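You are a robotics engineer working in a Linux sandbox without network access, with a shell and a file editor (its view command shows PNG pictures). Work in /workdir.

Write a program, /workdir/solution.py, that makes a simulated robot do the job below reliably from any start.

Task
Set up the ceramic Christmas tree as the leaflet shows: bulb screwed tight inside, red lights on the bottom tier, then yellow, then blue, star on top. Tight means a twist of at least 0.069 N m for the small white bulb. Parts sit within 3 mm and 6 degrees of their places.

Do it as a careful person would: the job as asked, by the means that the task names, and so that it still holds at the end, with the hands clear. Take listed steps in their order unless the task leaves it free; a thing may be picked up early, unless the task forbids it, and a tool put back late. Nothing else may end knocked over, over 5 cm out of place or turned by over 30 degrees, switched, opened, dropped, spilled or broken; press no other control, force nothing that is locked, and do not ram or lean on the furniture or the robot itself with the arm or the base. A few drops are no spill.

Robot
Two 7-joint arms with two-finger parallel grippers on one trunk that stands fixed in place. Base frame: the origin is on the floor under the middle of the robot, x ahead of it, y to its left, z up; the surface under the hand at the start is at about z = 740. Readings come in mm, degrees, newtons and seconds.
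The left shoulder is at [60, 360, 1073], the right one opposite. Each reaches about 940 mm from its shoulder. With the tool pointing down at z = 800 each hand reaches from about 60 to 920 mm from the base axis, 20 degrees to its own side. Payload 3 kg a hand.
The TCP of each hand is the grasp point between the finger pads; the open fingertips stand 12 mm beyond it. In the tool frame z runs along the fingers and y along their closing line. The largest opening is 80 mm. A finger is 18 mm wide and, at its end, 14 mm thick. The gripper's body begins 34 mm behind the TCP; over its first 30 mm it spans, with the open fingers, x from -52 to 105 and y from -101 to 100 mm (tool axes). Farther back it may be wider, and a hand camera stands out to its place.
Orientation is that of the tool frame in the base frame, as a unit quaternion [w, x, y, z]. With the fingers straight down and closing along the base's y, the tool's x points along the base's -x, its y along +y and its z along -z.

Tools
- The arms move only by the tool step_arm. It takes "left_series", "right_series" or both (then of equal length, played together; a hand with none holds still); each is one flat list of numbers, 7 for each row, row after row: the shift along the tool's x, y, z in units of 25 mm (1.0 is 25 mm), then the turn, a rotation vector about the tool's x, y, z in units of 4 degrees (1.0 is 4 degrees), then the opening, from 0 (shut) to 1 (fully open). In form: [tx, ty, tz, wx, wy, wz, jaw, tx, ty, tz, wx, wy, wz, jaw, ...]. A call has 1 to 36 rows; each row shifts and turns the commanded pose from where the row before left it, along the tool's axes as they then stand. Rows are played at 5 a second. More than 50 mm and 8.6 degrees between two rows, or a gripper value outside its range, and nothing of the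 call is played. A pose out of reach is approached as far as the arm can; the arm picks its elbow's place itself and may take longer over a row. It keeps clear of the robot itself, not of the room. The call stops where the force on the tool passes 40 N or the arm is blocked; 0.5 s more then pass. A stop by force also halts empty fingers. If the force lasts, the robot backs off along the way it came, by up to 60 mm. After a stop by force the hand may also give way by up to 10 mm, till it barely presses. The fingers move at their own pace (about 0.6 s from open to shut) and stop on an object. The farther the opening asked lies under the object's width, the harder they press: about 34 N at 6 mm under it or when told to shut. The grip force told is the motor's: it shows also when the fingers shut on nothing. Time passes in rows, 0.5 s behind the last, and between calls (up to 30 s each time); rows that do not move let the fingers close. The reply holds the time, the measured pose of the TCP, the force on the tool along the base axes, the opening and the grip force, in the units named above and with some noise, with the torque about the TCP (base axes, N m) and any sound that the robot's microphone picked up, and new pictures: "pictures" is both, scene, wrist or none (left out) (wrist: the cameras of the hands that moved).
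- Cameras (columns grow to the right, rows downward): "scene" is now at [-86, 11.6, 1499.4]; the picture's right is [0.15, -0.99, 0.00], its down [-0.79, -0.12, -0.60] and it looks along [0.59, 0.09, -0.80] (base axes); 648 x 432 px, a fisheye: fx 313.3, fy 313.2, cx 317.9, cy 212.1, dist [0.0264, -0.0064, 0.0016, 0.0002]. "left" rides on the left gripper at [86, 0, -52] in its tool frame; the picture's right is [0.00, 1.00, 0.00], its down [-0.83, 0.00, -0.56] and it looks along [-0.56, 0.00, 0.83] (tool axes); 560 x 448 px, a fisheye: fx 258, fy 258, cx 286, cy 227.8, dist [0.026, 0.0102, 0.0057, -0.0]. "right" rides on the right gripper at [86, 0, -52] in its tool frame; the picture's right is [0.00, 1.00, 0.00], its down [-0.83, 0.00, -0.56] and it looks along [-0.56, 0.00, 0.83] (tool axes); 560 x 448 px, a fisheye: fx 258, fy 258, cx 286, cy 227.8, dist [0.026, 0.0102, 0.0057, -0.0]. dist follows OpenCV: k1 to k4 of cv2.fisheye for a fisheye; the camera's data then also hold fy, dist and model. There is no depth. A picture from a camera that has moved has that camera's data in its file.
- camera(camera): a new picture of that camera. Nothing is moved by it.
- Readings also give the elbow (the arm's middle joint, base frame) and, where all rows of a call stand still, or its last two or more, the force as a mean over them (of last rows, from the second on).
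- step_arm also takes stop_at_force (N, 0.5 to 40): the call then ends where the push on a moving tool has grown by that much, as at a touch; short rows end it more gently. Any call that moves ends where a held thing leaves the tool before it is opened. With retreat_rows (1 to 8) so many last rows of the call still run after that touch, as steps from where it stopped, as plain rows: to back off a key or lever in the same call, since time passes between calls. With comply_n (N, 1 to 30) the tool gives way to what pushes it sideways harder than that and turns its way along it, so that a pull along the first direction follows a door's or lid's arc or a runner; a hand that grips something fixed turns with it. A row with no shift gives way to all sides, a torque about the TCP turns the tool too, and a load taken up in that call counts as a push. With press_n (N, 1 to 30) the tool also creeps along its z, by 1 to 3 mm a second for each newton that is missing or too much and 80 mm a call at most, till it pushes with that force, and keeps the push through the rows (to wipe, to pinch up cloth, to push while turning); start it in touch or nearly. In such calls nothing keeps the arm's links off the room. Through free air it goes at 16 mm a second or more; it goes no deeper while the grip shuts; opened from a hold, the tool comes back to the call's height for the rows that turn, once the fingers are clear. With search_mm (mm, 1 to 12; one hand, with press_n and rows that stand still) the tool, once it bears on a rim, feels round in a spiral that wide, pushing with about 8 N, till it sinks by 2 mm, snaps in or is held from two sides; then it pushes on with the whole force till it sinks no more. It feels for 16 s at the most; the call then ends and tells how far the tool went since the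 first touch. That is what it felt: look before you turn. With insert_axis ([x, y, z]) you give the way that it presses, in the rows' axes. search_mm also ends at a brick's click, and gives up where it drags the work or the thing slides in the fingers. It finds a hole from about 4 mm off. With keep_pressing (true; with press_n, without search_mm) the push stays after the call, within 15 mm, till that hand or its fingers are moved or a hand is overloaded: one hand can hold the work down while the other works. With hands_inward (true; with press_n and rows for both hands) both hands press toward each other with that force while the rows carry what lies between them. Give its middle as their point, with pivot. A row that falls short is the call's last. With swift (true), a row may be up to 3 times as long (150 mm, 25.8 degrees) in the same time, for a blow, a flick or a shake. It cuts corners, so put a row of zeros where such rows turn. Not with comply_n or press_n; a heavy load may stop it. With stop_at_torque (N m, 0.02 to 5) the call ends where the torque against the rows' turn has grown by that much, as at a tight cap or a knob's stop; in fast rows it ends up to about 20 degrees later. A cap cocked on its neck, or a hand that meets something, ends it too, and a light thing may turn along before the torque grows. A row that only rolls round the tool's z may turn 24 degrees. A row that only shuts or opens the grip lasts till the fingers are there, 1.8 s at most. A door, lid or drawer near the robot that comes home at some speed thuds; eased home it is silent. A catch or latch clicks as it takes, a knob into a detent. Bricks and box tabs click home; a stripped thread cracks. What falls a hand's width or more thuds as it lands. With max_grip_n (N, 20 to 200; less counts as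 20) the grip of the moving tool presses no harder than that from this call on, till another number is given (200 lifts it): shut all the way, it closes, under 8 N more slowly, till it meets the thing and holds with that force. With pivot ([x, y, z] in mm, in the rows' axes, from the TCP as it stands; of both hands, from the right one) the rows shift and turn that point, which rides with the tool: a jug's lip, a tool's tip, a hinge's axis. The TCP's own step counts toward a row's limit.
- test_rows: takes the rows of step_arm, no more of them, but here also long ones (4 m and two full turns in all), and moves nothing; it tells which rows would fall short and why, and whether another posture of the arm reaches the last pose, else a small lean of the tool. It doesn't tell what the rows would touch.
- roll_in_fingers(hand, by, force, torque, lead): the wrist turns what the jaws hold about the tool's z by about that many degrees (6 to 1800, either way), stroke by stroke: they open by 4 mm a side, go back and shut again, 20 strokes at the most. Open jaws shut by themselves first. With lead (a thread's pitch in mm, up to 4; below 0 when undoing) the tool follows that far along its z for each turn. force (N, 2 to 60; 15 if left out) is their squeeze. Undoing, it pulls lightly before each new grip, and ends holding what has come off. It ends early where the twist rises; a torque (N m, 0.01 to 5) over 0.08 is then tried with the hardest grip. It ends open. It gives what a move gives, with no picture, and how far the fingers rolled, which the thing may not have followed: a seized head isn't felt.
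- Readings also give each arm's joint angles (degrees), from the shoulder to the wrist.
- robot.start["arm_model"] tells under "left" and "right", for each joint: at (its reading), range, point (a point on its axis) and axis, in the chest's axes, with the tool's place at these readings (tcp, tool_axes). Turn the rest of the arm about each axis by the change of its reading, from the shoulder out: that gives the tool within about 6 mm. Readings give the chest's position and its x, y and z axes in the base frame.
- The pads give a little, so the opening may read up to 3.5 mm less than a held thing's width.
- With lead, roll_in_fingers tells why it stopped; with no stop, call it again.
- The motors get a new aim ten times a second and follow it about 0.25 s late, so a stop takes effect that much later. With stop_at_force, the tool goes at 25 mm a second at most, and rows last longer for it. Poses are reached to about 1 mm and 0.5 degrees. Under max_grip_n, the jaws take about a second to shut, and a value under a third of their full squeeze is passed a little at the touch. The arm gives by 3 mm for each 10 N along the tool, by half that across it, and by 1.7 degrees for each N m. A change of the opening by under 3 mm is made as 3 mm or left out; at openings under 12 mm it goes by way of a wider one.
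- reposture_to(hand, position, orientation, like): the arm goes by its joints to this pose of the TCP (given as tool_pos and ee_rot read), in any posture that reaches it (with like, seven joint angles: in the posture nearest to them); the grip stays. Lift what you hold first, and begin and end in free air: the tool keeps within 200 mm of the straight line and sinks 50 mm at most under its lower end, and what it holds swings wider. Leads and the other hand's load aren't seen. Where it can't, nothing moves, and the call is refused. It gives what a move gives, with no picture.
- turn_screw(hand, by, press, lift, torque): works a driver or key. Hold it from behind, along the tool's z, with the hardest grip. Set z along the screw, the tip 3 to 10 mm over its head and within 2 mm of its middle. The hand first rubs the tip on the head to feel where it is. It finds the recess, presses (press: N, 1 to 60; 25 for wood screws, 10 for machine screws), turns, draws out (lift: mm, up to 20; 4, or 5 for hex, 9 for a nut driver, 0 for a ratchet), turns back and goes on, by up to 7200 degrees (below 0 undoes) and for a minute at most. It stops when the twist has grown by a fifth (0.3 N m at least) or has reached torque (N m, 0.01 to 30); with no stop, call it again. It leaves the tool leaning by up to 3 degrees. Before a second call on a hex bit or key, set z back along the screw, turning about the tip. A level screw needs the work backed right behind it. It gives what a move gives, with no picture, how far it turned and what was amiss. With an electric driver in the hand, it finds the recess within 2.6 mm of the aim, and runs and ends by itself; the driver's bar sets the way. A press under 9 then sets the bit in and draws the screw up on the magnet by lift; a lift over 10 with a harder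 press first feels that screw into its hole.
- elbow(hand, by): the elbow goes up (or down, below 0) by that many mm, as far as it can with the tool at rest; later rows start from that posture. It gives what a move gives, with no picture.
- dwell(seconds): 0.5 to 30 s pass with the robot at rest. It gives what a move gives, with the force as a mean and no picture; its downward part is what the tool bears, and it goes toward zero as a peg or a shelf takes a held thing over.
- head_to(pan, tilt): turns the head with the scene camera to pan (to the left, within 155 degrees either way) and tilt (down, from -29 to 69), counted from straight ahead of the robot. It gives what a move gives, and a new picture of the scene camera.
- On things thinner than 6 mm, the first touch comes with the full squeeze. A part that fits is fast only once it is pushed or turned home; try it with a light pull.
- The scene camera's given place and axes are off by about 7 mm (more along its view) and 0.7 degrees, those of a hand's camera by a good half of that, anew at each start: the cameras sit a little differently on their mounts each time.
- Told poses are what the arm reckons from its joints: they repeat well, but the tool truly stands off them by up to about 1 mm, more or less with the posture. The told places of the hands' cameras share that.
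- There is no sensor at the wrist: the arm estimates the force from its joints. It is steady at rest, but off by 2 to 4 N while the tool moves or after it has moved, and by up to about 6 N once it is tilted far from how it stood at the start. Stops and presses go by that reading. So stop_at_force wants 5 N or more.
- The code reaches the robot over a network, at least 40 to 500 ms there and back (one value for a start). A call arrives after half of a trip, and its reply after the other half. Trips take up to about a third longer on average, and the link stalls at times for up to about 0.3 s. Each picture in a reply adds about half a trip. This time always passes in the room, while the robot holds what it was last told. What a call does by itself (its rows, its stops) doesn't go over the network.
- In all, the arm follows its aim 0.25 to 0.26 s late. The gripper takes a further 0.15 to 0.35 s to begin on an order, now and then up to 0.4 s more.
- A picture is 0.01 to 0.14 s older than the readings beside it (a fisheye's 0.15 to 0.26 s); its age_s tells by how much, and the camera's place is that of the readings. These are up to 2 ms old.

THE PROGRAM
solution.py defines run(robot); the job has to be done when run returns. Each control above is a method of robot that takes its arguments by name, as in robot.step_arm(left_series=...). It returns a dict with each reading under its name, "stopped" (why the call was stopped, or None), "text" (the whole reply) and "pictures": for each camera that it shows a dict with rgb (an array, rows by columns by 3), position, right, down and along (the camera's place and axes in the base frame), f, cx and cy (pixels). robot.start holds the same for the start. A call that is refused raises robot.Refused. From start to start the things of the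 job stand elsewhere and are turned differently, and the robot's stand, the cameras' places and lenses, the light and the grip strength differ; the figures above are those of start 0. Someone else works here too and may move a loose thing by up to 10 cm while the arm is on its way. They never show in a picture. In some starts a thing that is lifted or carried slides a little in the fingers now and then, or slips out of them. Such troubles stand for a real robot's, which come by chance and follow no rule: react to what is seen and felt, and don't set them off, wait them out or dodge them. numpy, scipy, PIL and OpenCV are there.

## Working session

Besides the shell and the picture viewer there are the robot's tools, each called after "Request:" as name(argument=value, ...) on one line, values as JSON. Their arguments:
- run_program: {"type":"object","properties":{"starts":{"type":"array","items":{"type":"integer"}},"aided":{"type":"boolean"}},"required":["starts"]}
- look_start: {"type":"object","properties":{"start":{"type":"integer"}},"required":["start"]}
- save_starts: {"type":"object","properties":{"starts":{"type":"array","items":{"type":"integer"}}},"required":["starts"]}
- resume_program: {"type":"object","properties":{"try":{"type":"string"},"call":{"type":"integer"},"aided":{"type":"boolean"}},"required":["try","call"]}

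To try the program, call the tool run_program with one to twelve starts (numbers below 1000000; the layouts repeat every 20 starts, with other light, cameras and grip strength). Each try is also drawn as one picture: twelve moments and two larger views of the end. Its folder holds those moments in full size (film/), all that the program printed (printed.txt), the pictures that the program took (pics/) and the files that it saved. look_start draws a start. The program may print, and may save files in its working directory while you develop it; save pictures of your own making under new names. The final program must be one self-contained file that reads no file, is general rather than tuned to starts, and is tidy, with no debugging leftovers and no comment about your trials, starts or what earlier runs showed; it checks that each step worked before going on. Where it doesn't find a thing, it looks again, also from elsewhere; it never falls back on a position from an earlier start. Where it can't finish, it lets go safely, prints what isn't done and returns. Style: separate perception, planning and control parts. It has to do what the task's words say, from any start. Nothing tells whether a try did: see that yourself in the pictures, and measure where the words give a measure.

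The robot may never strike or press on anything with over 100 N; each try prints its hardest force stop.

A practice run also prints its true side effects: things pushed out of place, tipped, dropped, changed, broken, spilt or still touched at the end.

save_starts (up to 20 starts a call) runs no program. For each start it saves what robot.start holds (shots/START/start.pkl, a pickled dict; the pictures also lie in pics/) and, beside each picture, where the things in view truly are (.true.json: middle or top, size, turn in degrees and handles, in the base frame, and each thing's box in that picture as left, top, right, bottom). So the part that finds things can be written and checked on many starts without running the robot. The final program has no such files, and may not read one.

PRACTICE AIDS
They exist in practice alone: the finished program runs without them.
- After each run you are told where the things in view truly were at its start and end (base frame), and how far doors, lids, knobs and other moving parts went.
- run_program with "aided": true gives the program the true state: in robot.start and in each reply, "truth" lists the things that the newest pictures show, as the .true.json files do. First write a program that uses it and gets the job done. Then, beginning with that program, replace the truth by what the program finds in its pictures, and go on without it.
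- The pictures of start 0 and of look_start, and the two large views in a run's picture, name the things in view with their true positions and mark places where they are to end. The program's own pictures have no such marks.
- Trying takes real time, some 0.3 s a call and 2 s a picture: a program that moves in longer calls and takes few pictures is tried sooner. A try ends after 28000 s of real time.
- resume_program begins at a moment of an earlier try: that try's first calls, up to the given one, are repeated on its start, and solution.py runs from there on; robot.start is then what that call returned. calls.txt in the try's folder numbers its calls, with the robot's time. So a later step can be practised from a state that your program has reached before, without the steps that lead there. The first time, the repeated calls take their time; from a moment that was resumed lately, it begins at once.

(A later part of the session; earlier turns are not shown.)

```bash
cd /workdir/dev; cat src/42_grips.py
```

```text
# ---- Grips, and the choice of hand, grip and place

class Grip:
    """A way to hold a thing: its pose in the tool frame and its width between the pads.

    The pads meet its axis at the height, at that point of the tool frame. With a positive slant
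    its lower end turns toward the hand's camera. A slight skew goes away as the fingers close;
    with a skew of 90 they take it by its ends. A flat thing is turned in line with the pads.
    """

    def __init__(self, width, height, point, slant=0, roll=0, skew=0, flat=False):
        R = turn(Y, slant) @ DOWN @ turn(X, skew) @ turn(Z, roll)
        self.pose = Pose(point - height * R[:, 2], R)
        self.width, self.height, self.cost = width, height, min(abs(skew), 45) / 10
        self.opening, self.flat = width + 9 + abs(skew) % 90 / 3, flat

    def centred(self, hold):
        """The thing's pose in the tool frame, once the pads have closed on it."""
        contact = hold.apply(self.height * Z)
        axis = unit(hold.axis * (1, 0, 1)) if abs(hold.axis[1]) < 0.5 else hold.axis
        hold = adjusted(hold, np.r_[-contact[1] * Y, np.degrees(np.cross(hold.axis, axis))], contact)
        if self.flat:
            hold = hold.stepped(rotation=-np.degrees(np.arctan(hold.R[1, 0] / hold.R[1, 1])) * Z)
        return hold


def lying_grip(name, slant, height, width=None, **more):
    """A grip on a lying part, with the pads' lower corners as near the floor as they may go."""
    lean, radius = slant % 180 - 90, LYING_HEIGHTS[name]
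    side, slope = (1 if lean > 0 else -1), np.tan(np.radians(abs(lean))) + 1e-6
    rise = min(radius - 0.8, 7)
    middle = (min(rise / slope, 18 * np.hypot(1, slope) - rise * slope) - rise * slope) / 2
    point = (9 * side, 0, FINGERTIP) - turn(Y, lean) @ (side * middle, 0, rise)
    return Grip(width or 2 * radius, height, point, slant, **more)


# Grips with which a part can be put in its place, and further ones that only serve to move it.
GRIPS = {"bulb": [lying_grip("bulb", slant, 27) for slant in (-70, -80, -90)]
         + [Grip(21, 27, 7 * Z, slant) for slant in (50, 30, 0, -45)],
         "star": [Grip(10, 33, 4 * Z, slant, flat=True) for slant in (30, 15, 0, -30)]
         + [lying_grip("star", slant, 22, 25, roll=90) for slant in (-90, -80)]}
SPARE_GRIPS = {"bulb": [lying_grip("bulb", side * slant, 27, skew=skew) for skew in (0, 22, -22)
                        for slant in (90, 70, 110, 125) for side in (1, -1)]
               + [lying_grip("bulb", slant, 24, 47, skew=90) for slant in (90, 65, 115)],
               "star": [lying_grip("star", slant, 24, 25, roll=90) for slant in (80, 115, -115)]}
for colour in COLOURS:
    GRIPS[colour] = ([Grip(11.6, 20, 8 * Z, slant) for slant in (30, 20, 10, 0)]
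                     + [lying_grip(colour, slant, 20.5) for slant in (-70, -80, -90)]
                     + [Grip(11.6, 20, 8 * Z, -45)])
    SPARE_GRIPS[colour] = (
        [lying_grip(colour, slant, 20, skew=skew) for skew in (0, 22, -22)
         for slant in (80, 70, 60, 50, 100, 110, 120, -100, -110, -120, -130, -136)]
        + [lying_grip(colour, slant, 17, 34, skew=skew) for skew in (90, -90)
           for slant in (90, 70, 55, 45, 40, 110)]
        + [lying_grip(colour, slant, height, skew=skew) for height in (17, 14.5)
           for skew in (0, 11, -11) for slant in (90, -90)]
        + [Grip(11.6, 20, 8 * Z, -25)])
CARRYING_GRIPS = {"tree": Grip(35, 156, 0 * Z), "base": Grip(58, 39, 8 * Z)}
SCREWING_GRIP = Grip(21, 32, 0 * Z)

# A way for a hand: to which goal, at what roll about the goal's axis, and through which poses.
# The last of them is the tool's pose at the goal; the posture is that for the first.
Way = collections.namedtuple("Way", "goal roll route score side posture", defaults=[None] * 3)


def back(tool, distance, up=0):
    """The tool drawn back along its fingers, and raised."""
    return tool.stepped(-distance * Z).moved(up * Z)


def pick_route(tool):
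    return [back(tool, *step) for step in
            ((110, 0), (40, 0), (20, 0), (10, 0), (0, 50), (0, 25), (0, 10), (0, 0))]


def put_route(tool):
    return [back(tool, *step) for step in
            ((50, 80), (35, 35), (15, 22), (0, 14), (35, 0), (15, 0), (0, 0))]


def carry_route(tool, target, height):
    """From one pose to the other, at that height of the TCP."""
    first, last = (Pose((*pose.p[:2], height), R) for pose, R in
                   ((tool, straightened(tool).R), (target, target.R)))
    shift, rotation = first.step_to(last)
    return [first.stepped(shift * k / 4, rotation * k / 4) for k in range(5)] + [target]


def straightened(pose):
    """The pose, turned so that its axis is plumb."""
    plumb = Z * np.sign(pose.axis[2])
    return Pose(pose.p, turn(np.degrees(np.cross(pose.axis, plumb))) @ pose.R)


def tool_for(goal, roll, hold):
    """The tool's pose when what it holds is at the goal, rolled about its own axis."""
    return goal.stepped(rotation=roll * Z) @ hold.inverse()


def best_of(ways):
    return max(filter(None, ways), key=lambda way: way.score, default=None)


class Planner:
    """Chooses among the ways to take and to place things, with the other arm at rest."""

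    AMPLE = -1.5        # the score of a way that needs no bettering
    ROLLS = range(0, 360, 15)

    def __init__(self, arms, scene, ignored=()):
        self.arms, self.scene, self.ignored = arms, scene, ignored

    def choose(self, side, ways, opening, without=(), least=1.5, costs=0):
        """The best of the ways that keep the least gap to all things, or None."""
        if not ways:
            return None
        other = self.arms[OTHER_SIDE[side]]
        resting = arm_as_things(other, other.rest, other.pose(other.rest), FULLY_OPEN)
        space = Space(self.arms[side], self.scene.things([*without, *self.ignored]) + resting,
                      opening)
        scores, postures = space.rate([way.route for way in ways], least)
        scores -= np.add(costs, [self.drawback(way.route[-1]) for way in ways])
        k = scores.argmax()
        if np.isfinite(scores[k]):
            return ways[k]._replace(score=scores[k], side=side, posture=postures[k])
        return None

    def drawback(self, tool):
        """Jaws that aren't level count against a pose, as does a mishap there; two rule it out."""
        steps = (np.linalg.norm(tool.step_to(pose), axis=1) / (25, 35) for pose in self.scene.mishaps)
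        mishaps = sum(np.exp(-step @ step) for step in steps)
        return 10 * abs(tool.R[2, 1]) + 3 * mishaps if mishaps < 1.5 else np.inf

    def pick(self, side, part, grip, least=1.5, near=None):
        """The best way to grip the part from above; with near, only ways close to that pose."""
        if part.name == "star":
            frame, rolls = part.pose, (0, 180)
        else:
            frame, rolls = Pose.along(part.pose.p, part.pose.axis), self.ROLLS
        sunk = self.scene.floor_under(part.middle) - part.points()[:, 2].min()
        frame = frame.moved(np.clip(sunk, 0, 2) * Z)
        tools = {roll: tool_for(frame, roll, grip.pose) for roll in rolls}
        ways = [Way(part, roll, pick_route(tool)) for roll, tool in tools.items()
                if tool.axis[2] < -0.62 and not (near and np.linalg.norm(near.step_to(tool)[1]) > 25)]
        return self.choose(side, ways, grip.opening, [part], least)

    def picks(self, part, grips, least=1.5):
        """All ways to take the part, each with its grip."""
        for grip, side in itertools.product(grips, self.arms):
            if pick := self.pick(side, part, grip, least):
                yield pick, grip

    def put(self, side, name, grip, hold=None, least=1.5):
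        """The best way to set a small part into a place that is meant for it."""
        ways = [Way(key, roll, put_route(tool_for(place, roll, hold or grip.pose)))
                for key, place in self.scene.places(name).items()
                for roll in ((0, 180) if name == "star" else self.ROLLS)]
        return self.choose(side, ways, grip.opening, least=least)

    def direct_pick(self, part):
        """The best way to take the part so that it can be put in its place, with its grip."""
        best, grips = (-np.inf, None), GRIPS[part.name]
        for pick, grip in self.picks(part, grips):
            if put := self.put(pick.side, part.name, grip):
                score = pick.score + put.score - grips.index(grip) / 3
                if score > best[0]:
                    best = (score, (pick, grip))
                if score > 2 * self.AMPLE:
                    break
        return best[1]

    def any_pick(self, part, least=1.5):
        """The best way to take the part at all, with its grip."""
        return max(self.picks(part, GRIPS[part.name] + SPARE_GRIPS[part.name], least),
                   key=lambda pair: pair[0].score - pair[1].cost, default=None)

    def obstacle_to(self, part):
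        """A loose part or the tree that has to go before the part can be taken, or None."""
        near = [thing for thing in (*self.scene.loose, self.scene.tree)
                if thing is not part and thing.distance(part.middle) < 200]
        near.sort(key=lambda thing: (thing is self.scene.tree, thing.distance(part.middle)))
        for count, thing in enumerate(near, 1):
            if Planner(self.arms, self.scene, near[:count]).any_pick(part):
                return thing
        return None

    def tree_turn(self, part):
        """A pose for the tree, turned so that the part can be put in, or None."""
        best = (-np.inf, None)
        for pick, grip in self.picks(part, GRIPS[part.name]):
            for angle in sorted(range(-165, 181, 15), key=abs)[1:]:
                pose = self.scene.tree.pose.stepped(rotation=angle * Z)
                put = Planner(self.arms, self.scene.with_tree_at(pose)).put(
                    pick.side, part.name, grip, least=2)
                if put and put.score - abs(angle) / 60 > best[0]:
                    best = (put.score - abs(angle) / 60, pose)
            if best[1]:
                break
        return best[1]

    def carry(self, thing, goals, lift):
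        """The best way to carry the tree or the base, upright, to one of the poses."""
        grip, ways = CARRYING_GRIPS[thing.name], []
        for goal, roll in itertools.product(goals, self.ROLLS):
            tool, target = (tool_for(pose, roll, grip.pose) for pose in (thing.pose, goal))
            path = carry_route(tool, target, max(tool.p[2], target.p[2]) + lift)
            ways.append(Way(goal, roll, [back(tool, 110), tool, *path]))
        return best_of(self.choose(side, ways, grip.opening, [thing]) for side in self.arms)

    def free_spots(self, thing, radius, room):
        """Level spots on the tray and the table with that room round a thing, the nearest first."""
        scene = self.scene
        local = grid(np.arange(radius - TABLE_FRONT, 131, 15), np.arange(-420, 421, 15), [0])
        beyond = (np.abs(local) - TRAY.high)[:, :2].max(1)
        local[:, 2] = -TRAY_HEIGHT * (beyond > 0)
        spots = scene.tray.pose.apply(local[(beyond < -min(radius, 50)) | (beyond > radius + 5)])
        spots = spots[spots[:, 0] > 320]
        for other, height in itertools.product(scene.things([thing]), (8, 25)):
            if not other.floor:
                spots = spots[other.distance(spots + height * Z) > radius + room]
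        return spots[np.argsort(np.linalg.norm(spots - thing.pose.p, axis=1))]

    def aside(self, side, part, grip, hold):
        """A way to put a part down where either hand can take it again with the plainest grip.

        The part's pose tells where it is, and whether it is to stand or to lie.
        """
        scene, axis, lying = self.scene, part.pose.axis, part.pose.tilt > 45
        if lying:
            level = turn(Z, -heading_of(axis)) @ turn(unit(np.cross(Z, axis)), 90 - part.pose.tilt)
            resting = Pose((-BULK[part.name], 0, LYING_HEIGHTS[part.name]), level @ part.pose.R)
            headings = np.arange(-105, 106, 15)
        else:
            resting, headings = Pose(R=straightened(part.pose).R), np.arange(0, 360, 30)
        spots = self.free_spots(part, 25, 20)
        for thing, room in ((scene.base, 170), (scene.tree, 130), (scene.leaflet, 130)):
            spots = spots[thing.distance(spots + 10 * Z) > room]
        best = (-1, None)
        for spot in spots[::max(1, len(spots) // 25)]:
            goals = [Pose(spot, turn(Z, heading)) @ resting for heading in headings]
            ways = [Way(goal, 0, pick_route(goal.moved(Z) @ hold.inverse())) for goal in goals]
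            if way := self.choose(side, ways, grip.opening, costs=lying * abs(headings) / 60):
                moved = Thing(part.name, part.shape, way.goal)
                grip_then = next(self.picks(moved, GRIPS[part.name]), (None, grip))[1]
                hands = sum(pick.score > -4 for pick, _ in self.picks(moved, [grip_then]))
                best = max(best, (hands, way), key=lambda pair: pair[0])
                if hands == 2:
                    break
        return best[1]

    def tree_aside(self, part):
        """The best way to set the tree down far from the part and clear of the base."""
        tree = self.scene.tree
        spots = [spot for spot in self.free_spots(tree, 90, 12)
                 if flat_distance(spot, part.middle) > 280
                 and flat_distance(spot, self.scene.base.pose.p) > 200]
        goals = [Pose(spot, straightened(tree.pose).R) for spot in spots[:60:6]]
        return next(filter(None, (self.carry(tree, [goal], 90) for goal in goals)), None)

    def steadier_base(self):
        """A pose near by where the base stands more surely on the tray or off it, or None."""
        scene, base = self.scene, self.scene.base
        shifts = grid(*[np.arange(-40, 41, 5)] * 2, [0])
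        shifts = shifts[np.argsort(np.linalg.norm(shifts, axis=1))]
        spots = base.pose.p + shifts[np.linalg.norm(shifts, axis=1) <= 40]
        beyond = (np.abs(scene.tray.pose.local(spots)) - TRAY.high)[:, :2].max(1)
        support = np.where(beyond > 65, 40, np.minimum(-beyond, 40))
        if support[0] > 30:
            return None
        for other in scene.things([base]):
            if not other.floor:
                support[other.distance(np.c_[spots[:, :2], np.full(len(spots), scene.height + 18)])
                        < 68] = -100
        best = spots[support.argmax()]
        if support.max() < max(support[0] + 10, 8):
            return None
        return Pose((*best[:2], scene.floor_under(best)), straightened(base.pose).R)

    def parts_in_the_way(self):
        """The loose parts that would be out of reach with the tree on its base."""
        future = self.scene.with_tree_at(self.scene.tree_place())
        future.filled = set(range(len(HOLES) - 1))
        planner = Planner(self.arms, future)
        return [part for part in self.scene.loose
                if future.tree.distance(part.points()).min() < 8
                or not any(planner.picks(part, GRIPS[part.name] + SPARE_GRIPS[part.name]))]
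```

```bash
cd /workdir/dev; cat src/50_control.py src/55_skills.py
```

```text
# ======================================================================================
# Control
# ======================================================================================

class Link:
    """Calls the robot and keeps its newest readings."""

    def __init__(self, robot):
        self.robot, self.readings = robot, dict(robot.start)

    def call(self, tool, **arguments):
        try:
            reply = getattr(self.robot, tool)(**arguments)
        except self.robot.Refused as refusal:
            raise Refusal(f"{tool} was refused: {refusal}") from None
        self.readings.update(reply)
        return reply


class Hand:
    """One arm with its gripper and its camera."""

    ROWS_PER_CALL = 36
    LONGEST_SWING = 50      # of any joint but the last, in one change of posture
    FREE_AIR = TABLE_HEIGHT + 295

    def __init__(self, link, side):
        self.link, self.side = link, side
        self.arm = Arm(link.robot.start, side)
        self.mount = CAMERA_MOUNT
        self.opening = FULLY_OPEN
        self.load = self.grip = None    # the thing it holds, and how
        self.hold = None                # that thing's pose in the tool frame

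    def reading(self, name):
        return np.array(self.link.readings[f"{self.side}_{name}"], float)

    @property
    def pose(self):
        w, x, y, z = self.reading("ee_rot")
        return Pose(self.reading("tool_pos"), Rotation.from_quat([x, y, z, w]).as_matrix())

    @property
    def posture(self):
        return self.reading("joint angles")

    @property
    def width(self):
        return float(self.reading("grip_width"))

    def carried(self):
        """What it holds, in the tool frame."""
        return self.load and Thing(self.load.name, self.load.shape, self.hold)

    def call(self, tool, **arguments):
        reply = self.link.call(tool, **arguments)
        if self.load and (self.width < 2 or "left the tool" in (reply["stopped"] or "")):
            name, self.load = self.load.name, None
            raise Setback(f"the {name} part slipped out of the fingers")
        return reply

    def play(self, steps, pictures="none", **options):
        """Plays steps (shift, rotation); gives the last reply."""
        rows = [[*shift / 25, *rotation / 4, self.opening / FULLY_OPEN]
                for shift, rotation in steps]
        for first in range(0, len(rows), self.ROWS_PER_CALL):
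            batch = rows[first:first + self.ROWS_PER_CALL]
            reply = self.call(
                "step_arm", **{f"{self.side}_series": np.ravel(batch).tolist()}, **options,
                pictures=pictures if first + len(batch) == len(rows) else "none")
            if reply["stopped"]:
                break
        return reply

    def steps_through(self, poses, step, turn_step):
        path = [self.pose]
        for pose in poses:
            path += path[-1].path_to(pose, step, turn_step)
        return [a.step_to(b) for a, b in zip(path, path[1:])]

    def pause(self, rows):
        return [(np.zeros(3), np.zeros(3))] * rows

    def move(self, *poses, step=25, turn_step=8, settle=0, tolerance=4, **options):
        """Goes through the poses in straight lines."""
        reply = self.play(self.steps_through(poses, step, turn_step) + self.pause(settle), **options)
        if reply["stopped"]:
            raise Setback(f"the {self.side} hand was stopped: {reply['stopped']}")
        if "out of reach" in reply["text"] and np.linalg.norm(poses[-1].p - self.pose.p) > tolerance:
            raise Setback(f"the {self.side} arm doesn't reach there")
        return reply

    def feel(self, *poses, force=7, step=5):
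        """Goes slowly through the poses till it meets something; tells how far it fell short."""
        self.play(self.steps_through(poses, step, 4), stop_at_force=force)
        return np.linalg.norm(poses[-1].p - self.pose.p)

    def reposture(self, q):
        """Lets the arm find its own way to the posture; tells whether it found one."""
        pose = self.arm.pose(q)
        x, y, z, w = Rotation.from_matrix(pose.R).as_quat().tolist()
        try:
            reply = self.call("reposture_to", hand=self.side, position=pose.p.tolist(),
                              orientation=[w, x, y, z], like=q.tolist())
        except Refusal:
            return False
        if reply["stopped"]:
            raise Setback(f"the {self.side} arm was stopped: {reply['stopped']}")
        return True

    def swing(self, first, last):
        """Goes from one posture to the other. Low down, the tool is led along the planned path."""
        p, R, _, _ = self.arm.chain(np.linspace(first, last, 11))
        if p[:, 2].min() < self.FREE_AIR or not self.reposture(last):
            turns = np.degrees(Rotation.from_matrix(R[1:] @ R[:-1].swapaxes(1, 2)).magnitude())
            rows = 10 * max(np.linalg.norm(np.diff(p, axis=0), axis=1).max() / 45, turns.max() / 8)
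            self.move(*map(self.arm.pose, np.linspace(first, last, 2 + int(rows))[1:]),
                      step=49, turn_step=8.5, tolerance=40)
            if np.abs(self.posture - last).max() > 12:      # the arm has chosen another elbow
                for q in self.arm.swivel(self.posture, last, 15):
                    self.reposture(q)
        if np.linalg.norm(self.pose.p - p[-1]) > 10:
            raise Setback(f"the {self.side} arm didn't arrive")

    def follow(self, postures):
        """Goes through the postures by straight moves of the joints."""
        for start, goal in itertools.pairwise([self.posture, *postures]):
            count = 1 + int(np.abs(goal - start)[:6].max() / self.LONGEST_SWING)
            for first, last in itertools.pairwise(np.linspace(start, goal, count + 1)):
                self.swing(first, last)

    def set_opening(self, opening, **options):
        self.opening = opening
        self.play(self.pause(1), **options)

    def grasp(self, thing, grip, force):
        """Shuts the fingers on the thing, and checks that they have it."""
        self.set_opening(0, max_grip_n=force)
        if not -4.5 < self.width - grip.width < 3:
            raise Setback(f"the fingers didn't get hold of the {thing.name} part")
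        self.load, self.grip = thing, grip
        self.hold = grip.centred(self.pose.inverse() @ thing.pose)

    def release(self):
        self.load = None
        self.set_opening(self.grip.opening)

    def twist(self, torque, pitch):
        """Screws in what is between the fingers; tells whether the torque was reached."""
        reply = self.call("roll_in_fingers", hand=self.side, by=1800, force=15, torque=torque,
                          lead=pitch)
        self.opening = self.width
        return "rose to the torque" in reply["text"]

    def look(self, *poses, **options):
        """Goes through the poses, comes to rest and takes a picture."""
        reply = self.move(*poses, settle=2, pictures="wrist", **options)
        return View(reply["pictures"][self.side], self.pose, self.mount,
                    self.width - 3 * bool(self.load))    # the pads bulge round what they hold


class Crew:
    """The two hands at work in the scene; only one of them is away from its rest at a time."""

    GENTLE, FIRM = 20, 200      # limits of the grip force
    UNSEEN = Thing("anything", TABLE, Pose((0, 0, TABLE_HEIGHT + 235)))
    SURVEY = [(400, 380, 0, 72), (610, 380, 0, 78), (610, 120, 0, 78), (400, 120, 0, 72)]
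    FURTHER = [(500, 540, -30, 80), (720, 250, 0, 90), (670, 0, -45, 85), (450, 250, -60, 90)]
    NUDGES = [[(0, 0)], [(0, 0), (1.7, 0), (-1.7, 0)],
              [(0, 0), (0, 1.5), (0, -1.5), (3.2, 0), (-3.2, 0)],
              [(0, 0), (1.7, 1.5), (-1.7, 1.5), (1.7, -1.5), (-1.7, -1.5)]]

    def __init__(self, robot):
        link = Link(robot)
        self.hands = {side: Hand(link, side) for side in SIDES}
        self.arms = {side: hand.arm for side, hand in self.hands.items()}
        self.scene = None
        self.aim = None     # where the tool was last bound for
        self.random = np.random.default_rng(0)

    @property
    def planner(self):
        return Planner(self.arms, self.scene)

    def other(self, hand):
        return self.hands[OTHER_SIDE[hand.side]]

    # ---- Getting about

    def space(self, hand, keep_high=False):
        other = self.other(hand)
        things = arm_as_things(other.arm, other.posture, other.pose, other.width)
        things += self.scene.things([hand.load]) if self.scene else []
        things += [self.UNSEEN] if keep_high or not self.scene else []
        return Space(hand.arm, things, hand.width, hand.carried())

    def travel(self, hand, posture, keep_high=False):
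        if np.abs(hand.posture - posture).max() > 1:
            hand.follow(self.space(hand, keep_high).transit(hand.posture, posture))

    def reach(self, hand, pose, keep_high=False):
        """Goes to the pose, if that can be done; tells whether it could."""
        scores, postures = self.space(hand, keep_high).rate([[pose]])
        if np.isfinite(scores[0]):
            self.travel(hand, postures[0], keep_high)
        return np.isfinite(scores[0])

    def park(self, hand):
        self.travel(hand, hand.arm.rest)

    def begin(self, way, opening=None):
        """Brings a hand to the beginning of the way, and gives that hand."""
        hand, self.aim = self.hands[way.side], way.route[-1]
        self.park(self.other(hand))
        if opening:
            hand.set_opening(opening)
        self.travel(hand, way.posture)
        return hand

    def withdraw(self):
        """Takes the hands out of tight places, and to their rests."""
        for hand in self.hands.values():
            if self.space(hand).posture_gap(hand.posture[None])[0] < 15:
                if hand.load:
                    hand.feel(hand.pose.moved(40 * Z), force=12)
                else:
                    hand.set_opening(min(hand.width + 6, FULLY_OPEN))
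                    hand.feel(back(hand.pose, 50), force=12)
        for hand in sorted(self.hands.values(), key=lambda hand: -hand.pose.p[2]):
            self.park(hand)

    # ---- Looking round

    def look_from(self, hand, x, y, heading, elevation):
        """Brings the camera high over the table; y and heading count toward the hand's side."""
        sign = SIDES[hand.side]
        R = pointing(sign * heading, 55.7 - elevation) @ CAMERA_MOUNT.R
        camera = Pose((x, sign * y, TABLE_HEIGHT + 395), R)
        return self.reach(hand, camera @ CAMERA_MOUNT.inverse(), keep_high=True)

    def prepare(self):
        """Clears the view and finds how the cameras sit on the hands."""
        for hand in self.hands.values():
            hand.move(Pose((*hand.pose.p[:2], TABLE_HEIGHT + 380), hand.pose.R))
        for hand in self.hands.values():
            self.park(hand)
        for hand in self.hands.values():
            views = []
            for y in (200, 330, 80):
                self.look_from(hand, 340, y, 0, 115)
                for opening in (20, 50, 80):
                    hand.set_opening(opening)
                    views.append(hand.look())
                mount, quality = fit_mount(views)
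                if quality > 0.8:
                    break
            hand.mount = mount
            self.park(hand)

    def views_from(self, stations, scatter):
        views = []
        for hand in self.hands.values():
            if not hand.load:
                hand.set_opening(FULLY_OPEN)
            for station in stations:
                if self.look_from(hand, *station + scatter * self.random.uniform(-1, 1, 4)
                                  * (40, 40, 30, 5)):
                    views.append(hand.look())
            self.park(hand)
        return views

    def survey(self):
        """Finds all things anew; looks from further places while any of them is missing."""
        views, trouble = [], None
        for stations, scatter in ((self.SURVEY, 0), (self.FURTHER, 0), (self.SURVEY, 1)):
            views += self.views_from(stations, scatter)
            try:
                scene = self.scene or Scene(views)
                scene.update(views, [hand.load for hand in self.hands.values() if hand.load])
                self.scene, trouble = scene, None
                if scene.complete():
                    break
            except Setback as setback:
                trouble = setback
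        if trouble:
            raise trouble

    # ---- Small parts

    def take(self, pick, grip):
        """Picks a part up; gives the hand, or None if a closer look calls for another plan."""
        hand, part = self.begin(pick, grip.opening), pick.goal
        far, near = pick.route[:2]
        views = [hand.look(far)]
        self.scene.confirm(part, views)
        views.append(hand.look(near))
        part.views += views
        self.scene.refind(part, part.views)
        pick = self.planner.pick(hand.side, part, grip, least=0.3, near=pick.route[-1])
        if not pick:
            hand.move(far)
            if len(part.views) > 6:
                raise Setback(f"the {part.name} part can't be got at")
            return None
        tool = pick.route[-1]
        part.pose = tool @ grip.pose
        hand.move(back(tool, 30))
        if hand.feel(tool) > 3:
            raise Setback(f"the fingers met something at the {part.name} part")
        self.scene.refine(part, views + [hand.look()])
        hand.grasp(part, grip, self.GENTLE)
        self.scene.loose.remove(part)
        hand.move(tool.moved(20 * Z), step=6)
        hand.move(tool.moved(50 * Z))
        return hand

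    def measure_hold(self, hand):
        """Shows the held part to the other hand's camera, to learn how it sits in the fingers."""
        observer, sign = self.other(hand), SIDES[hand.side]
        for place in ((400, 0, TABLE_HEIGHT + 320), (360, 0, TABLE_HEIGHT + 380)):
            shown = Pose(place, turn(X, -45 * sign) @ DOWN)
            if self.reach(hand, shown):
                break
        else:
            raise Setback("there is no room to inspect the part")
        watching = Pose(place, turn(X, 45 * sign) @ pointing(90 * sign)).stepped((25, 0, -65))
        holders = {}
        for pose in (shown, shown.stepped(rotation=180 * Z)):
            if self.reach(hand, pose) and self.reach(observer, watching):
                own, view = hand.look(), observer.look()
                view.screens += own.screens
                holders.update({own: own.tool, view: own.tool})
            self.travel(observer, observer.arm.rest)
        hold = search_hold(holders, hand.load.name, hand.hold, hand.grip.height)
        hand.load.pose, hand.hold = hand.load.pose @ hand.hold.inverse() @ hold, hold

    def keeps_hold(self, hand, views, others=(), in_doubt=False):
        """Tells whether the held part has slid no more than a little, and takes that much up."""
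        hold, quality = follow_hold(views, hand.load.name, hand.hold, hand.grip.height, others)
        if quality < 0.45:
            return in_doubt
        kept = np.linalg.norm(hold.p - hand.hold.p) < 2.5
        if kept:
            hand.hold = hold
        return kept

    def push_in(self, hand, place, roll, nudges, measured):
        """Lowers the held part into the place; tells whether it went in, or else draws it back.

        The nudges shift the aim, first of all in the direction that the hand's camera judges worst.
        """
        far, near, beside, *_ = put_route(tool_for(place, roll, hand.hold))
        across, slack = beside.R[:, 1], 3 if hand.load.name == "bulb" else 2.2
        hand.move(beside, step=12)
        for nudge in np.array(nudges) @ (np.cross(across, Z), across):
            *_, above, _, _, tool = put_route(tool_for(place.moved(nudge), roll, hand.hold))
            hand.move(above, step=12)
            if hand.feel(tool, force=6, step=3) < slack and self.keeps_hold(
                    hand, [hand.look()], [Thing("hole", HOLE, place)], in_doubt=measured):
                return True
            if not self.keeps_hold(hand, [hand.look(above, step=6)], in_doubt=True):
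                break
        hand.move(near, far)
        return False

    def insert(self, hand):
        """Puts the held part into its place; tells whether there was a way to."""
        scene, part = self.scene, hand.load
        host = scene.base if part.name == "bulb" else scene.tree
        seen_end_on = part.name in COLOURS and part.pose.tilt > 45
        for attempt, nudges in enumerate(self.NUDGES):
            if measured := attempt > 0 or seen_end_on:
                self.measure_hold(hand)
            put = self.planner.put(hand.side, part.name, hand.grip, hand.hold, least=0.3)
            if not put:
                return False
            self.begin(put)
            views = [hand.look(pose) for pose in put.route[:2]]
            scene.refind(host, views)
            if (self.keeps_hold(hand, views) or attempt > 0) and self.push_in(
                    hand, scene.places(part.name)[put.goal], put.roll, nudges, measured):
                far, near = put_route(hand.pose)[:2]
                hand.release()
                hand.move(back(hand.pose, 35), step=10)
                scene.accept(part.name, put.goal, [hand.look(near), hand.look(far)])
                return True
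        raise Setback(f"the {part.name} part doesn't go in")

    def put_aside(self, hand):
        """Puts the held part down on a free spot."""
        part = hand.load
        way = self.planner.aside(hand.side, part, hand.grip, hand.hold)
        if not way:
            raise Setback(f"there is no room to put the {part.name} part down")
        self.begin(way)
        tool = way.route[-1]
        hand.move(tool.moved(50 * Z), tool.moved(12 * Z))
        hand.feel(tool.moved(-1.5 * Z), force=5, step=3)
        part.pose, part.views = way.goal, []
        hand.release()
        self.scene.loose.append(part)
        hand.move(way.route[2], step=8)
        self.scene.refind(part, [hand.look(pose) for pose in way.route[1::-1]])

    def screw_bulb(self):
        """Turns the bulb till it is tight, and feels whether it has gone all the way in."""
        scene, grip = self.scene, SCREWING_GRIP
        bulb = Thing("bulb", BULB, scene.places("bulb")[None])
        bare = copy.copy(scene)
        bare.bulb_in = False
        way = best_of(Planner(self.arms, bare).pick(side, bulb, grip) for side in self.arms)
        if not way:
            raise Setback("no hand reaches the bulb in its socket")
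        hand = self.begin(way, grip.opening + 4)
        scene.refind(scene.base, [hand.look(pose) for pose in way.route[:2]])
        tool = Pose(scene.base.pose.apply((BULB_ON_THREAD + grip.height) * Z), way.route[-1].R)
        hand.move(back(tool, 35))
        if hand.feel(tool) > 3:
            raise Setback("the fingers met something at the bulb")
        hand.set_opening(0, max_grip_n=self.GENTLE)
        if hand.width < grip.width - 5:
            scene.bulb_in = False
            raise Setback("the bulb is not in its socket")
        if not any(hand.twist(BULB_TORQUE, BULB_PITCH) for _ in range(4)):
            raise Setback("the bulb doesn't get tight")
        hand.move(back(tool, 40))
        hand.set_opening(0)
        top = scene.base.pose.p[2] + BULB_TIGHT + BULB.height
        hand.feel(Pose((*tool.p[:2], top + FINGERTIP - 6), tool.R), force=5, step=3)
        proud = hand.pose.p[2] - FINGERTIP - top
        hand.move(way.route[0])
        if abs(proud) > 4:
            raise Setback("the bulb has not gone all the way in")

    # ---- The tree and the base

    def carry(self, thing, way, lift, on_base=False):
        """Carries the tree or the base along the way; the base is looked at first if it is the goal."""
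        scene, grip, goal = self.scene, CARRYING_GRIPS[thing.name], way.goal
        hand = self.begin(way, grip.opening + 4)
        far, tool = way.route[:2]
        if on_base and not scene.tree_up:
            over = back(way.route[-1], 110)
            views = [hand.look(over), hand.look(over.stepped((40, 0, 30)))]
            scene.refind(scene.base, views)
            goal = Pose(scene.tree_place().p, goal.R)
        views = [hand.look(far)]
        scene.refind(thing, views)
        views.append(hand.look(back(tool_for(thing.pose, way.roll, grip.pose), 45)))
        scene.refind(thing, views)
        tool, origin = tool_for(thing.pose, way.roll, grip.pose), thing.pose
        hand.move(back(tool, 40))
        if hand.feel(tool) > 3:
            raise Setback(f"the fingers met something at the {thing.name}")
        hand.grasp(thing, grip, self.FIRM)
        try:
            self.set_down(hand, goal, lift)
        except Setback:
            if hand.load:
                self.set_down(hand, origin, lift, exact=False)
            raise

    def set_down(self, hand, goal, lift, exact=True):
        """Brings the held tree or base to the goal, lets go of it and checks where it stands."""
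        thing = hand.load
        target = goal @ hand.hold.inverse()
        path = carry_route(hand.pose, target, max(hand.pose.p[2], target.p[2]) + lift)
        hand.move(path[0], step=8)
        hand.move(*path[1:-1], step=14, turn_step=6)
        for _ in range(4):
            if thing.name == "tree":
                hand.hold = tree_in_hand(hand.look(), self.scene.filled, hand.hold)
            target = goal @ hand.hold.inverse()
            hand.move(target.moved(min(lift, 14) * Z), step=10)
            hand.feel(target.moved(-4 * Z), step=3)
            if hand.pose.p[2] < target.p[2] + 4.5 or not exact:
                break
            hand.move(target.moved(14 * Z), step=6)
        else:
            raise Setback(f"the {thing.name} doesn't go down into its place")
        thing.pose = hand.pose @ hand.hold
        hand.release()
        self.scene.refind(thing, [hand.look(back(target, distance), step=12) for distance in (45, 110)])
```

```bash
cd /workdir/dev; cat src/60_job.py src/40_planning.py
```

```text
# ======================================================================================
# The job
# ======================================================================================

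class Job:
    """Works through the leaflet, and decides each step from the state of the scene."""

    MOST_STEPS, MOST_SETBACKS = 90, 14

    def __init__(self, robot):
        self.crew = Crew(robot)
        self.base_checked = self.bulb_tight = False

    def left_to_do(self):
        scene = self.crew.scene
        if not scene:
            return ["everything"]
        return (["bulb"] * (not self.bulb_tight) + ["tree"] * (not scene.tree_seated)
                + [name for name in (*COLOURS, "star") if scene.empty_holes(name)])

    def step(self):
        crew, scene, name = self.crew, self.crew.scene, self.left_to_do()[0]
        crew.aim = None
        holder = next((hand for hand in crew.hands.values() if hand.load), None)
        if holder:
            if holder.load.name != name or not crew.insert(holder):
                crew.put_aside(holder)
        elif not self.base_checked:
            self.steady_base()
        elif name == "bulb" and scene.bulb_in:
            self.tighten_bulb()
        elif name == "tree":
            self.set_tree()
        else:
            self.fetch(name)

    def carry(self, thing, goals, lift, on_base=False):
        way = self.crew.planner.carry(thing, goals, lift)
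        if not way:
            raise Setback(f"no hand can carry the {thing.name}")
        self.crew.carry(thing, way, lift, on_base)

    def steady_base(self):
        """A base that hangs over the tray's edge is shifted a little."""
        if goal := self.crew.planner.steadier_base():
            self.carry(self.crew.scene.base, [goal], lift=12)
        self.base_checked = True

    def tighten_bulb(self):
        scene = self.crew.scene
        if flat_distance(scene.tree.pose.p, scene.base.pose.p) < 170:
            self.move_tree_from(scene.base)
        self.crew.screw_bulb()
        self.bulb_tight = True

    def move_tree_from(self, thing):
        way = self.crew.planner.tree_aside(thing)
        if not way:
            raise Setback("there is no room to set the tree aside")
        self.crew.carry(self.crew.scene.tree, way, lift=90)

    def move_aside(self, part, depth=2):
        """Moves a part to a spot where it is easy to take, or else what is in the way of that.

        Tells whether there was anything to do.
        """
        planner = self.crew.planner
        found = planner.any_pick(part)
        obstacle = None if found else planner.obstacle_to(part)
        if obstacle is self.crew.scene.tree:
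            self.move_tree_from(part)
            return True
        if obstacle and depth and self.move_aside(obstacle, depth - 1):
            return True
        found = found or planner.any_pick(part, least=0.4)
        if found and (hand := self.crew.take(*found)):
            self.crew.put_aside(hand)
        return bool(found)

    def set_tree(self):
        scene = self.crew.scene
        if any(self.move_aside(part) for part in self.crew.planner.parts_in_the_way()):
            return
        place = scene.tree_place()
        self.carry(scene.tree, [place.stepped(rotation=angle * Z) for angle in (0, -40, 40)],
                   lift=55, on_base=True)

    def fetch(self, name):
        """Picks up a part of that name, or else makes that possible."""
        scene, planner = self.crew.scene, self.crew.planner
        parts = sorted(scene.parts(name), key=lambda part: -part.pose.tilt)
        if not parts:
            raise Setback(f"no {name} part is in sight")
        for part in parts:
            if found := planner.direct_pick(part):
                return self.crew.take(*found)
        for part in parts if name != "bulb" else []:
            if pose := planner.tree_turn(part):
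                return self.carry(scene.tree, [pose], lift=3, on_base=True)
        if not any(self.move_aside(part) for part in parts):
            raise Setback(f"no hand can take a {name} part")

    def run(self):
        """Steps on till a last survey finds all in place, or till it has tried long enough."""
        crew, setbacks, surveyed = self.crew, 0, False
        crew.prepare()
        must_look = True
        for _ in range(self.MOST_STEPS):
            try:
                if must_look:
                    crew.withdraw()
                    crew.survey()
                    must_look, surveyed = False, True
                elif self.left_to_do():
                    surveyed = False
                    self.step()
                elif surveyed:
                    return
                else:
                    must_look = True
            except Setback as setback:
                print(f"Looking again: {setback}.")
                if not must_look:
                    crew.scene.note_mishap(crew.aim)
                setbacks, must_look = setbacks + 1, True
                if setbacks > self.MOST_SETBACKS:
                    break
        self.give_up()

    def give_up(self):
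        crew = self.crew
        try:
            for hand in crew.hands.values():
                if hand.load:
                    crew.put_aside(hand)
            crew.withdraw()
        except Setback as setback:
            print(f"Could not clear away: {setback}.")
        print("Not done:", ", ".join(self.left_to_do()) or "the last check")


def run(robot):
    Job(robot).run()
# ======================================================================================
# Planning: postures, clearances, paths and grips
# ======================================================================================

SIDES = {"left": 1, "right": -1}
OTHER_SIDE = {"left": "right", "right": "left"}


class Arm:
    """The kinematics of one arm, for many postures at once."""

    NEUTRAL = np.array([10, 10, 5, 110, 0, 70, -45.0])
    PULL = np.array([120, 120, 90, 200, 110, 200, 300.0])
    COMFORT = np.array([(-120, 120), (-70, 70), (-120, 120), (50, 150), (-120, 120), (35, 150),
                        (-185, 95.0)])
    SEEDS = np.array([NEUTRAL, (50, 30, -40, 100, 50, 70, 0), (-30, 30, 50, 100, -50, 70, 0)])
    RADII = np.array([55, 55, 60, 55, 55, 80, 80, 80, 90, 80.0])

    def __init__(self, start, side):
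        model = start["arm_model"][side]
        chest = Pose(start["chest position"], np.transpose(start["chest axes"]))
        self.zero = np.array(model["at"], float)
        self.limits = np.array(model["range"], float) + (6, -6)
        self.limits[3, 0], self.limits[5, 0] = 25, 16    # neither stretched nor a straight wrist
        self.points = chest.apply(model["point"])
        self.axes = unit(np.array(model["axis"]) @ chest.R.T)
        self.cross = np.array([np.cross(np.eye(3), axis) for axis in self.axes])
        self.tool = chest @ Pose(model["tcp"],
                                 Rotation.from_matrix(np.transpose(model["tool_axes"])).as_matrix())
        self.rest = self.solve(np.array([(330, SIDES[side] * 520, 1150)]), DOWN[None])[0][0]

    def chain(self, q):
        """The tool's places and orientations, and the joints' points and axes."""
        a = np.radians(q - self.zero)[..., None, None]
        turns = np.eye(3) + np.sin(a) * self.cross + (1 - np.cos(a)) * (self.cross @ self.cross)
        R, shift = np.tile(np.eye(3), (len(q), 1, 1)), np.zeros((len(q), 3))
        points, axes = np.empty((len(q), 7, 3)), np.empty((len(q), 7, 3))
        for i in range(7):
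            points[:, i], axes[:, i] = R @ self.points[i] + shift, R @ self.axes[i]
            R = R @ turns[:, i]
            shift = points[:, i] - R @ self.points[i]
        return R @ self.tool.p + shift, R @ self.tool.R, points, axes

    def pose(self, q):
        p, R, _, _ = self.chain(q[None])
        return Pose(p[0], R[0])

    def within_limits(self, q):
        return np.clip(q, *self.limits.T)

    def balls(self, q):
        """The middles of balls that cover the wrist, the forearm and the upper arm."""
        p, R, points, axes = self.chain(q)
        shoulder, elbow, wrist = points[:, 1], points[:, 3], points[:, 5]
        return np.stack([p - 180 * R[..., 2], p - 230 * R[..., 2], wrist,
                         wrist - 55 * axes[:, 5], wrist + 55 * axes[:, 5],
                         *[wrist + t * (elbow - wrist) for t in (0.3, 0.5, 0.75, 1)],
                         (shoulder + elbow) / 2], 1)

    def strain(self, q):
        """How awkward the postures are, and the slope of that."""
        over = (q - np.clip(q, *self.COMFORT.T)) / 15
        off = (q - self.NEUTRAL) / self.PULL
        return (over ** 2 + off ** 2).sum(1), 2 * over / 15 + 2 * off / self.PULL

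    def settle(self, p, R, q, steps, easing):
        """Moves postures onto the poses; gives them with their strain, infinite if they fail."""
        q, middle = q.copy(), self.limits[6].mean()
        for step in range(steps + 1):
            at, facing, points, axes = self.chain(q)
            error = np.hstack([(p - at) / 300,
                               Rotation.from_matrix(R @ facing.swapaxes(1, 2)).as_rotvec()])
            if step == steps:
                break
            J = np.concatenate([np.cross(axes, at[:, None] - points) / 300, axes], 2)
            ease = np.clip(-self.strain(q)[1] * easing * (step < steps - 4), -0.15, 0.15)
            rest = error - np.einsum("nij,ni->nj", J, ease)
            weights = np.linalg.solve(J.swapaxes(1, 2) @ J + 0.002 * np.eye(6), rest[..., None])
            change = ease + (J @ weights)[..., 0]
            q += np.degrees(change / np.maximum(1, np.abs(change).max(1, keepdims=True) / 0.5))
            q[:, 6] = (q[:, 6] - middle + 180) % 360 - 180 + middle
            q[:, :6] = np.clip(q[:, :6], *self.limits[:6].T)
        reached = (np.abs(error).max(1) < 0.003) & (np.abs(q[:, 6] - middle)
                                                    < self.limits[6, 1] - middle)
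        return q, np.where(reached, self.strain(q)[0], np.inf)

    def swivel(self, start, goal, step):
        """Postures in small steps from one to the other, all with the tool where the goal has it."""
        q = np.linspace(start, goal, 2 + int(np.abs(goal - start).max() / step))[1:]
        p, R, _, _ = self.chain(np.tile(goal, (len(q), 1)))
        q, strain = self.settle(p, R, q, 10, 0.0)
        return q[np.isfinite(strain)]

    def solve(self, p, R):
        """The least awkward posture for each pose."""
        count, seeds = len(p), len(self.SEEDS)
        q, strain = self.settle(np.repeat(p, seeds, 0), np.repeat(R, seeds, 0),
                                np.tile(self.SEEDS, (count, 1)), 30, 3.0)
        best = np.arange(count) * seeds + strain.reshape(count, seeds).argmin(1)
        return q[best], strain[best]


class Space:
    """The room as one hand finds it: obstacles, its opening, and what it carries."""

    BODY = np.vstack([block.surface(14) for block in HAND_BLOCKS])
    BODY_MARGIN, ARM_MARGIN, FAR = 3, 8, 30

    def __init__(self, arm, things, opening, load=None):
        self.arm, self.things = arm, things
        blocks = finger_blocks(opening)
        fingers = [b.surface(4) for b in blocks[:2]] + [b.surface(8) for b in blocks[2:]]
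        near = np.vstack(fingers + ([load.points()] if load else []))
        self.cloud = np.vstack([near, self.BODY])
        self.margins = np.r_[np.zeros(len(near)), np.full(len(self.BODY), self.BODY_MARGIN)]

    def gaps(self, points, margins):
        """For each set of points, its least gap to the obstacles and that to the floors."""
        flat, margins = points.reshape(-1, 3), np.tile(margins, len(points))
        reach = margins.max() + self.FAR
        gaps = np.full((2, len(flat)), float(self.FAR))
        low, high = flat.min(0) - reach, flat.max(0) + reach
        for thing in self.things:
            corners = thing.points()
            first, last = corners.min(0), corners.max(0)
            if (first > high).any() or (last < low).any():
                continue
            near = np.flatnonzero(flat[:, 2] < last[2] + reach)
            for i in (0, 1):
                near = near[(flat[near, i] > first[i] - reach) & (flat[near, i] < last[i] + reach)]
            if len(near):
                row = gaps[int(thing.floor)]
                row[near] = np.minimum(row[near], thing.distance(flat[near]) - margins[near])
        return gaps.reshape(2, len(points), -1).min(2)

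    def hand_gaps(self, p, R):
        return self.gaps(self.cloud @ R.swapaxes(1, 2) + p[:, None], self.margins)

    def arm_gap(self, q):
        return self.gaps(self.arm.balls(q), self.arm.RADII + self.ARM_MARGIN).min(0)

    def posture_gap(self, q):
        return np.minimum(self.hand_gaps(*self.arm.chain(q)[:2]).min(0), self.arm_gap(q))

    def rate(self, routes, least=1.0, ample=6.0):
        """Rates routes, which are lists of tool poses of one length, passed in straight lines.

        Gives a score for each (minus infinity if it can't be done) and its first posture.
        """
        p = np.array([[pose.p for pose in route] for route in routes])
        R = np.array([[pose.R for pose in route] for route in routes])
        gap, strain = np.full(len(routes), float(ample)), np.zeros(len(routes))
        q, first = np.zeros((2, len(routes), 7))
        for k in reversed(range(p.shape[1])):
            live = np.flatnonzero(gap >= least)
            if len(live):
                to_things, to_floors = self.hand_gaps(p[live, k], R[live, k])
                gap[live] = np.minimum(gap[live], np.where(to_floors > 0.3, to_things, -np.inf))
        # The postures are followed from the last pose back to the first, and then forth again.
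        live, last = np.flatnonzero(gap >= least), p.shape[1] - 1
        for step in range(2 * last + 1):
            k = abs(last - step)
            if not len(live):
                break
            if step == 0:
                found, cost = self.arm.solve(p[live, k], R[live, k])
            else:
                found, cost = self.arm.settle(p[live, k], R[live, k], q[live], 8, 0.0)
                cost[np.abs(found - q[live]).max(1) > 100] = np.inf
            cost[self.arm_gap(found) < 0] = np.inf
            q[live], strain[live] = found, np.maximum(strain[live], cost)
            if k == 0:
                first = q.copy()
            live = live[np.isfinite(cost)]
        return np.where(gap >= least, gap - ample - strain, -np.inf), first

    def detours(self, start, goal):
        """Ever longer lists of postures to pass between the two."""
        def raised(q, height):
            pose = self.arm.pose(q)
            p = np.array([[*pose.p[:2], max(height, pose.p[2] + 10)]])
            return self.arm.within_limits(self.arm.settle(p, pose.R[None], q[None], 12, 0.0)[0][0])

        yield []
        lowest = min(self.arm.pose(q).p[2] for q in (start, goal))
        heights = lowest + np.array([50, 100, 170, 250, 330])
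        for height in heights:
            first, last = raised(start, height), raised(goal, height)
            yield from ([first], [last], [first, last])
        random = np.random.default_rng(0)
        while True:
            first, last = (raised(q, random.choice(heights)) for q in (start, goal))
            yield [first, self.arm.within_limits((first + last) / 2 + random.normal(0, 25, 7)), last]

    def transit(self, start, goal):
        """Postures that lead from one to the other by straight moves of the joints.

        The way is to be no tighter than its ends and, if possible, wider away from them.
        """
        def clear(first, last, widening):
            q = np.linspace(first, last, 2 + int(np.abs(last - first).max() / 3))
            away = np.linalg.norm(self.arm.chain(q)[0][:, None] - places, axis=2)
            wanted = np.minimum(20, (gaps + widening * away).min(1)) - 2
            return (self.posture_gap(q) >= wanted).all()

        ends = np.array([start, goal])
        places, gaps = self.arm.chain(ends)[0], self.posture_gap(ends)
        for widening, count in ((0.1, 40), (0, 160)):
            for way in itertools.islice(self.detours(start, goal), count):
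                if all(clear(*leg, widening) for leg in itertools.pairwise([start, *way, goal])):
                    return [*way, goal]
        raise Setback("there is no free way for the arm")


def arm_as_things(arm, q, pose, opening):
    """An arm with its hand, as obstacles for the other one."""
    return [Thing("arm", Balls(arm.balls(q[None])[0], arm.RADII), Pose()),
            *hand_as_things(pose, opening)]
```

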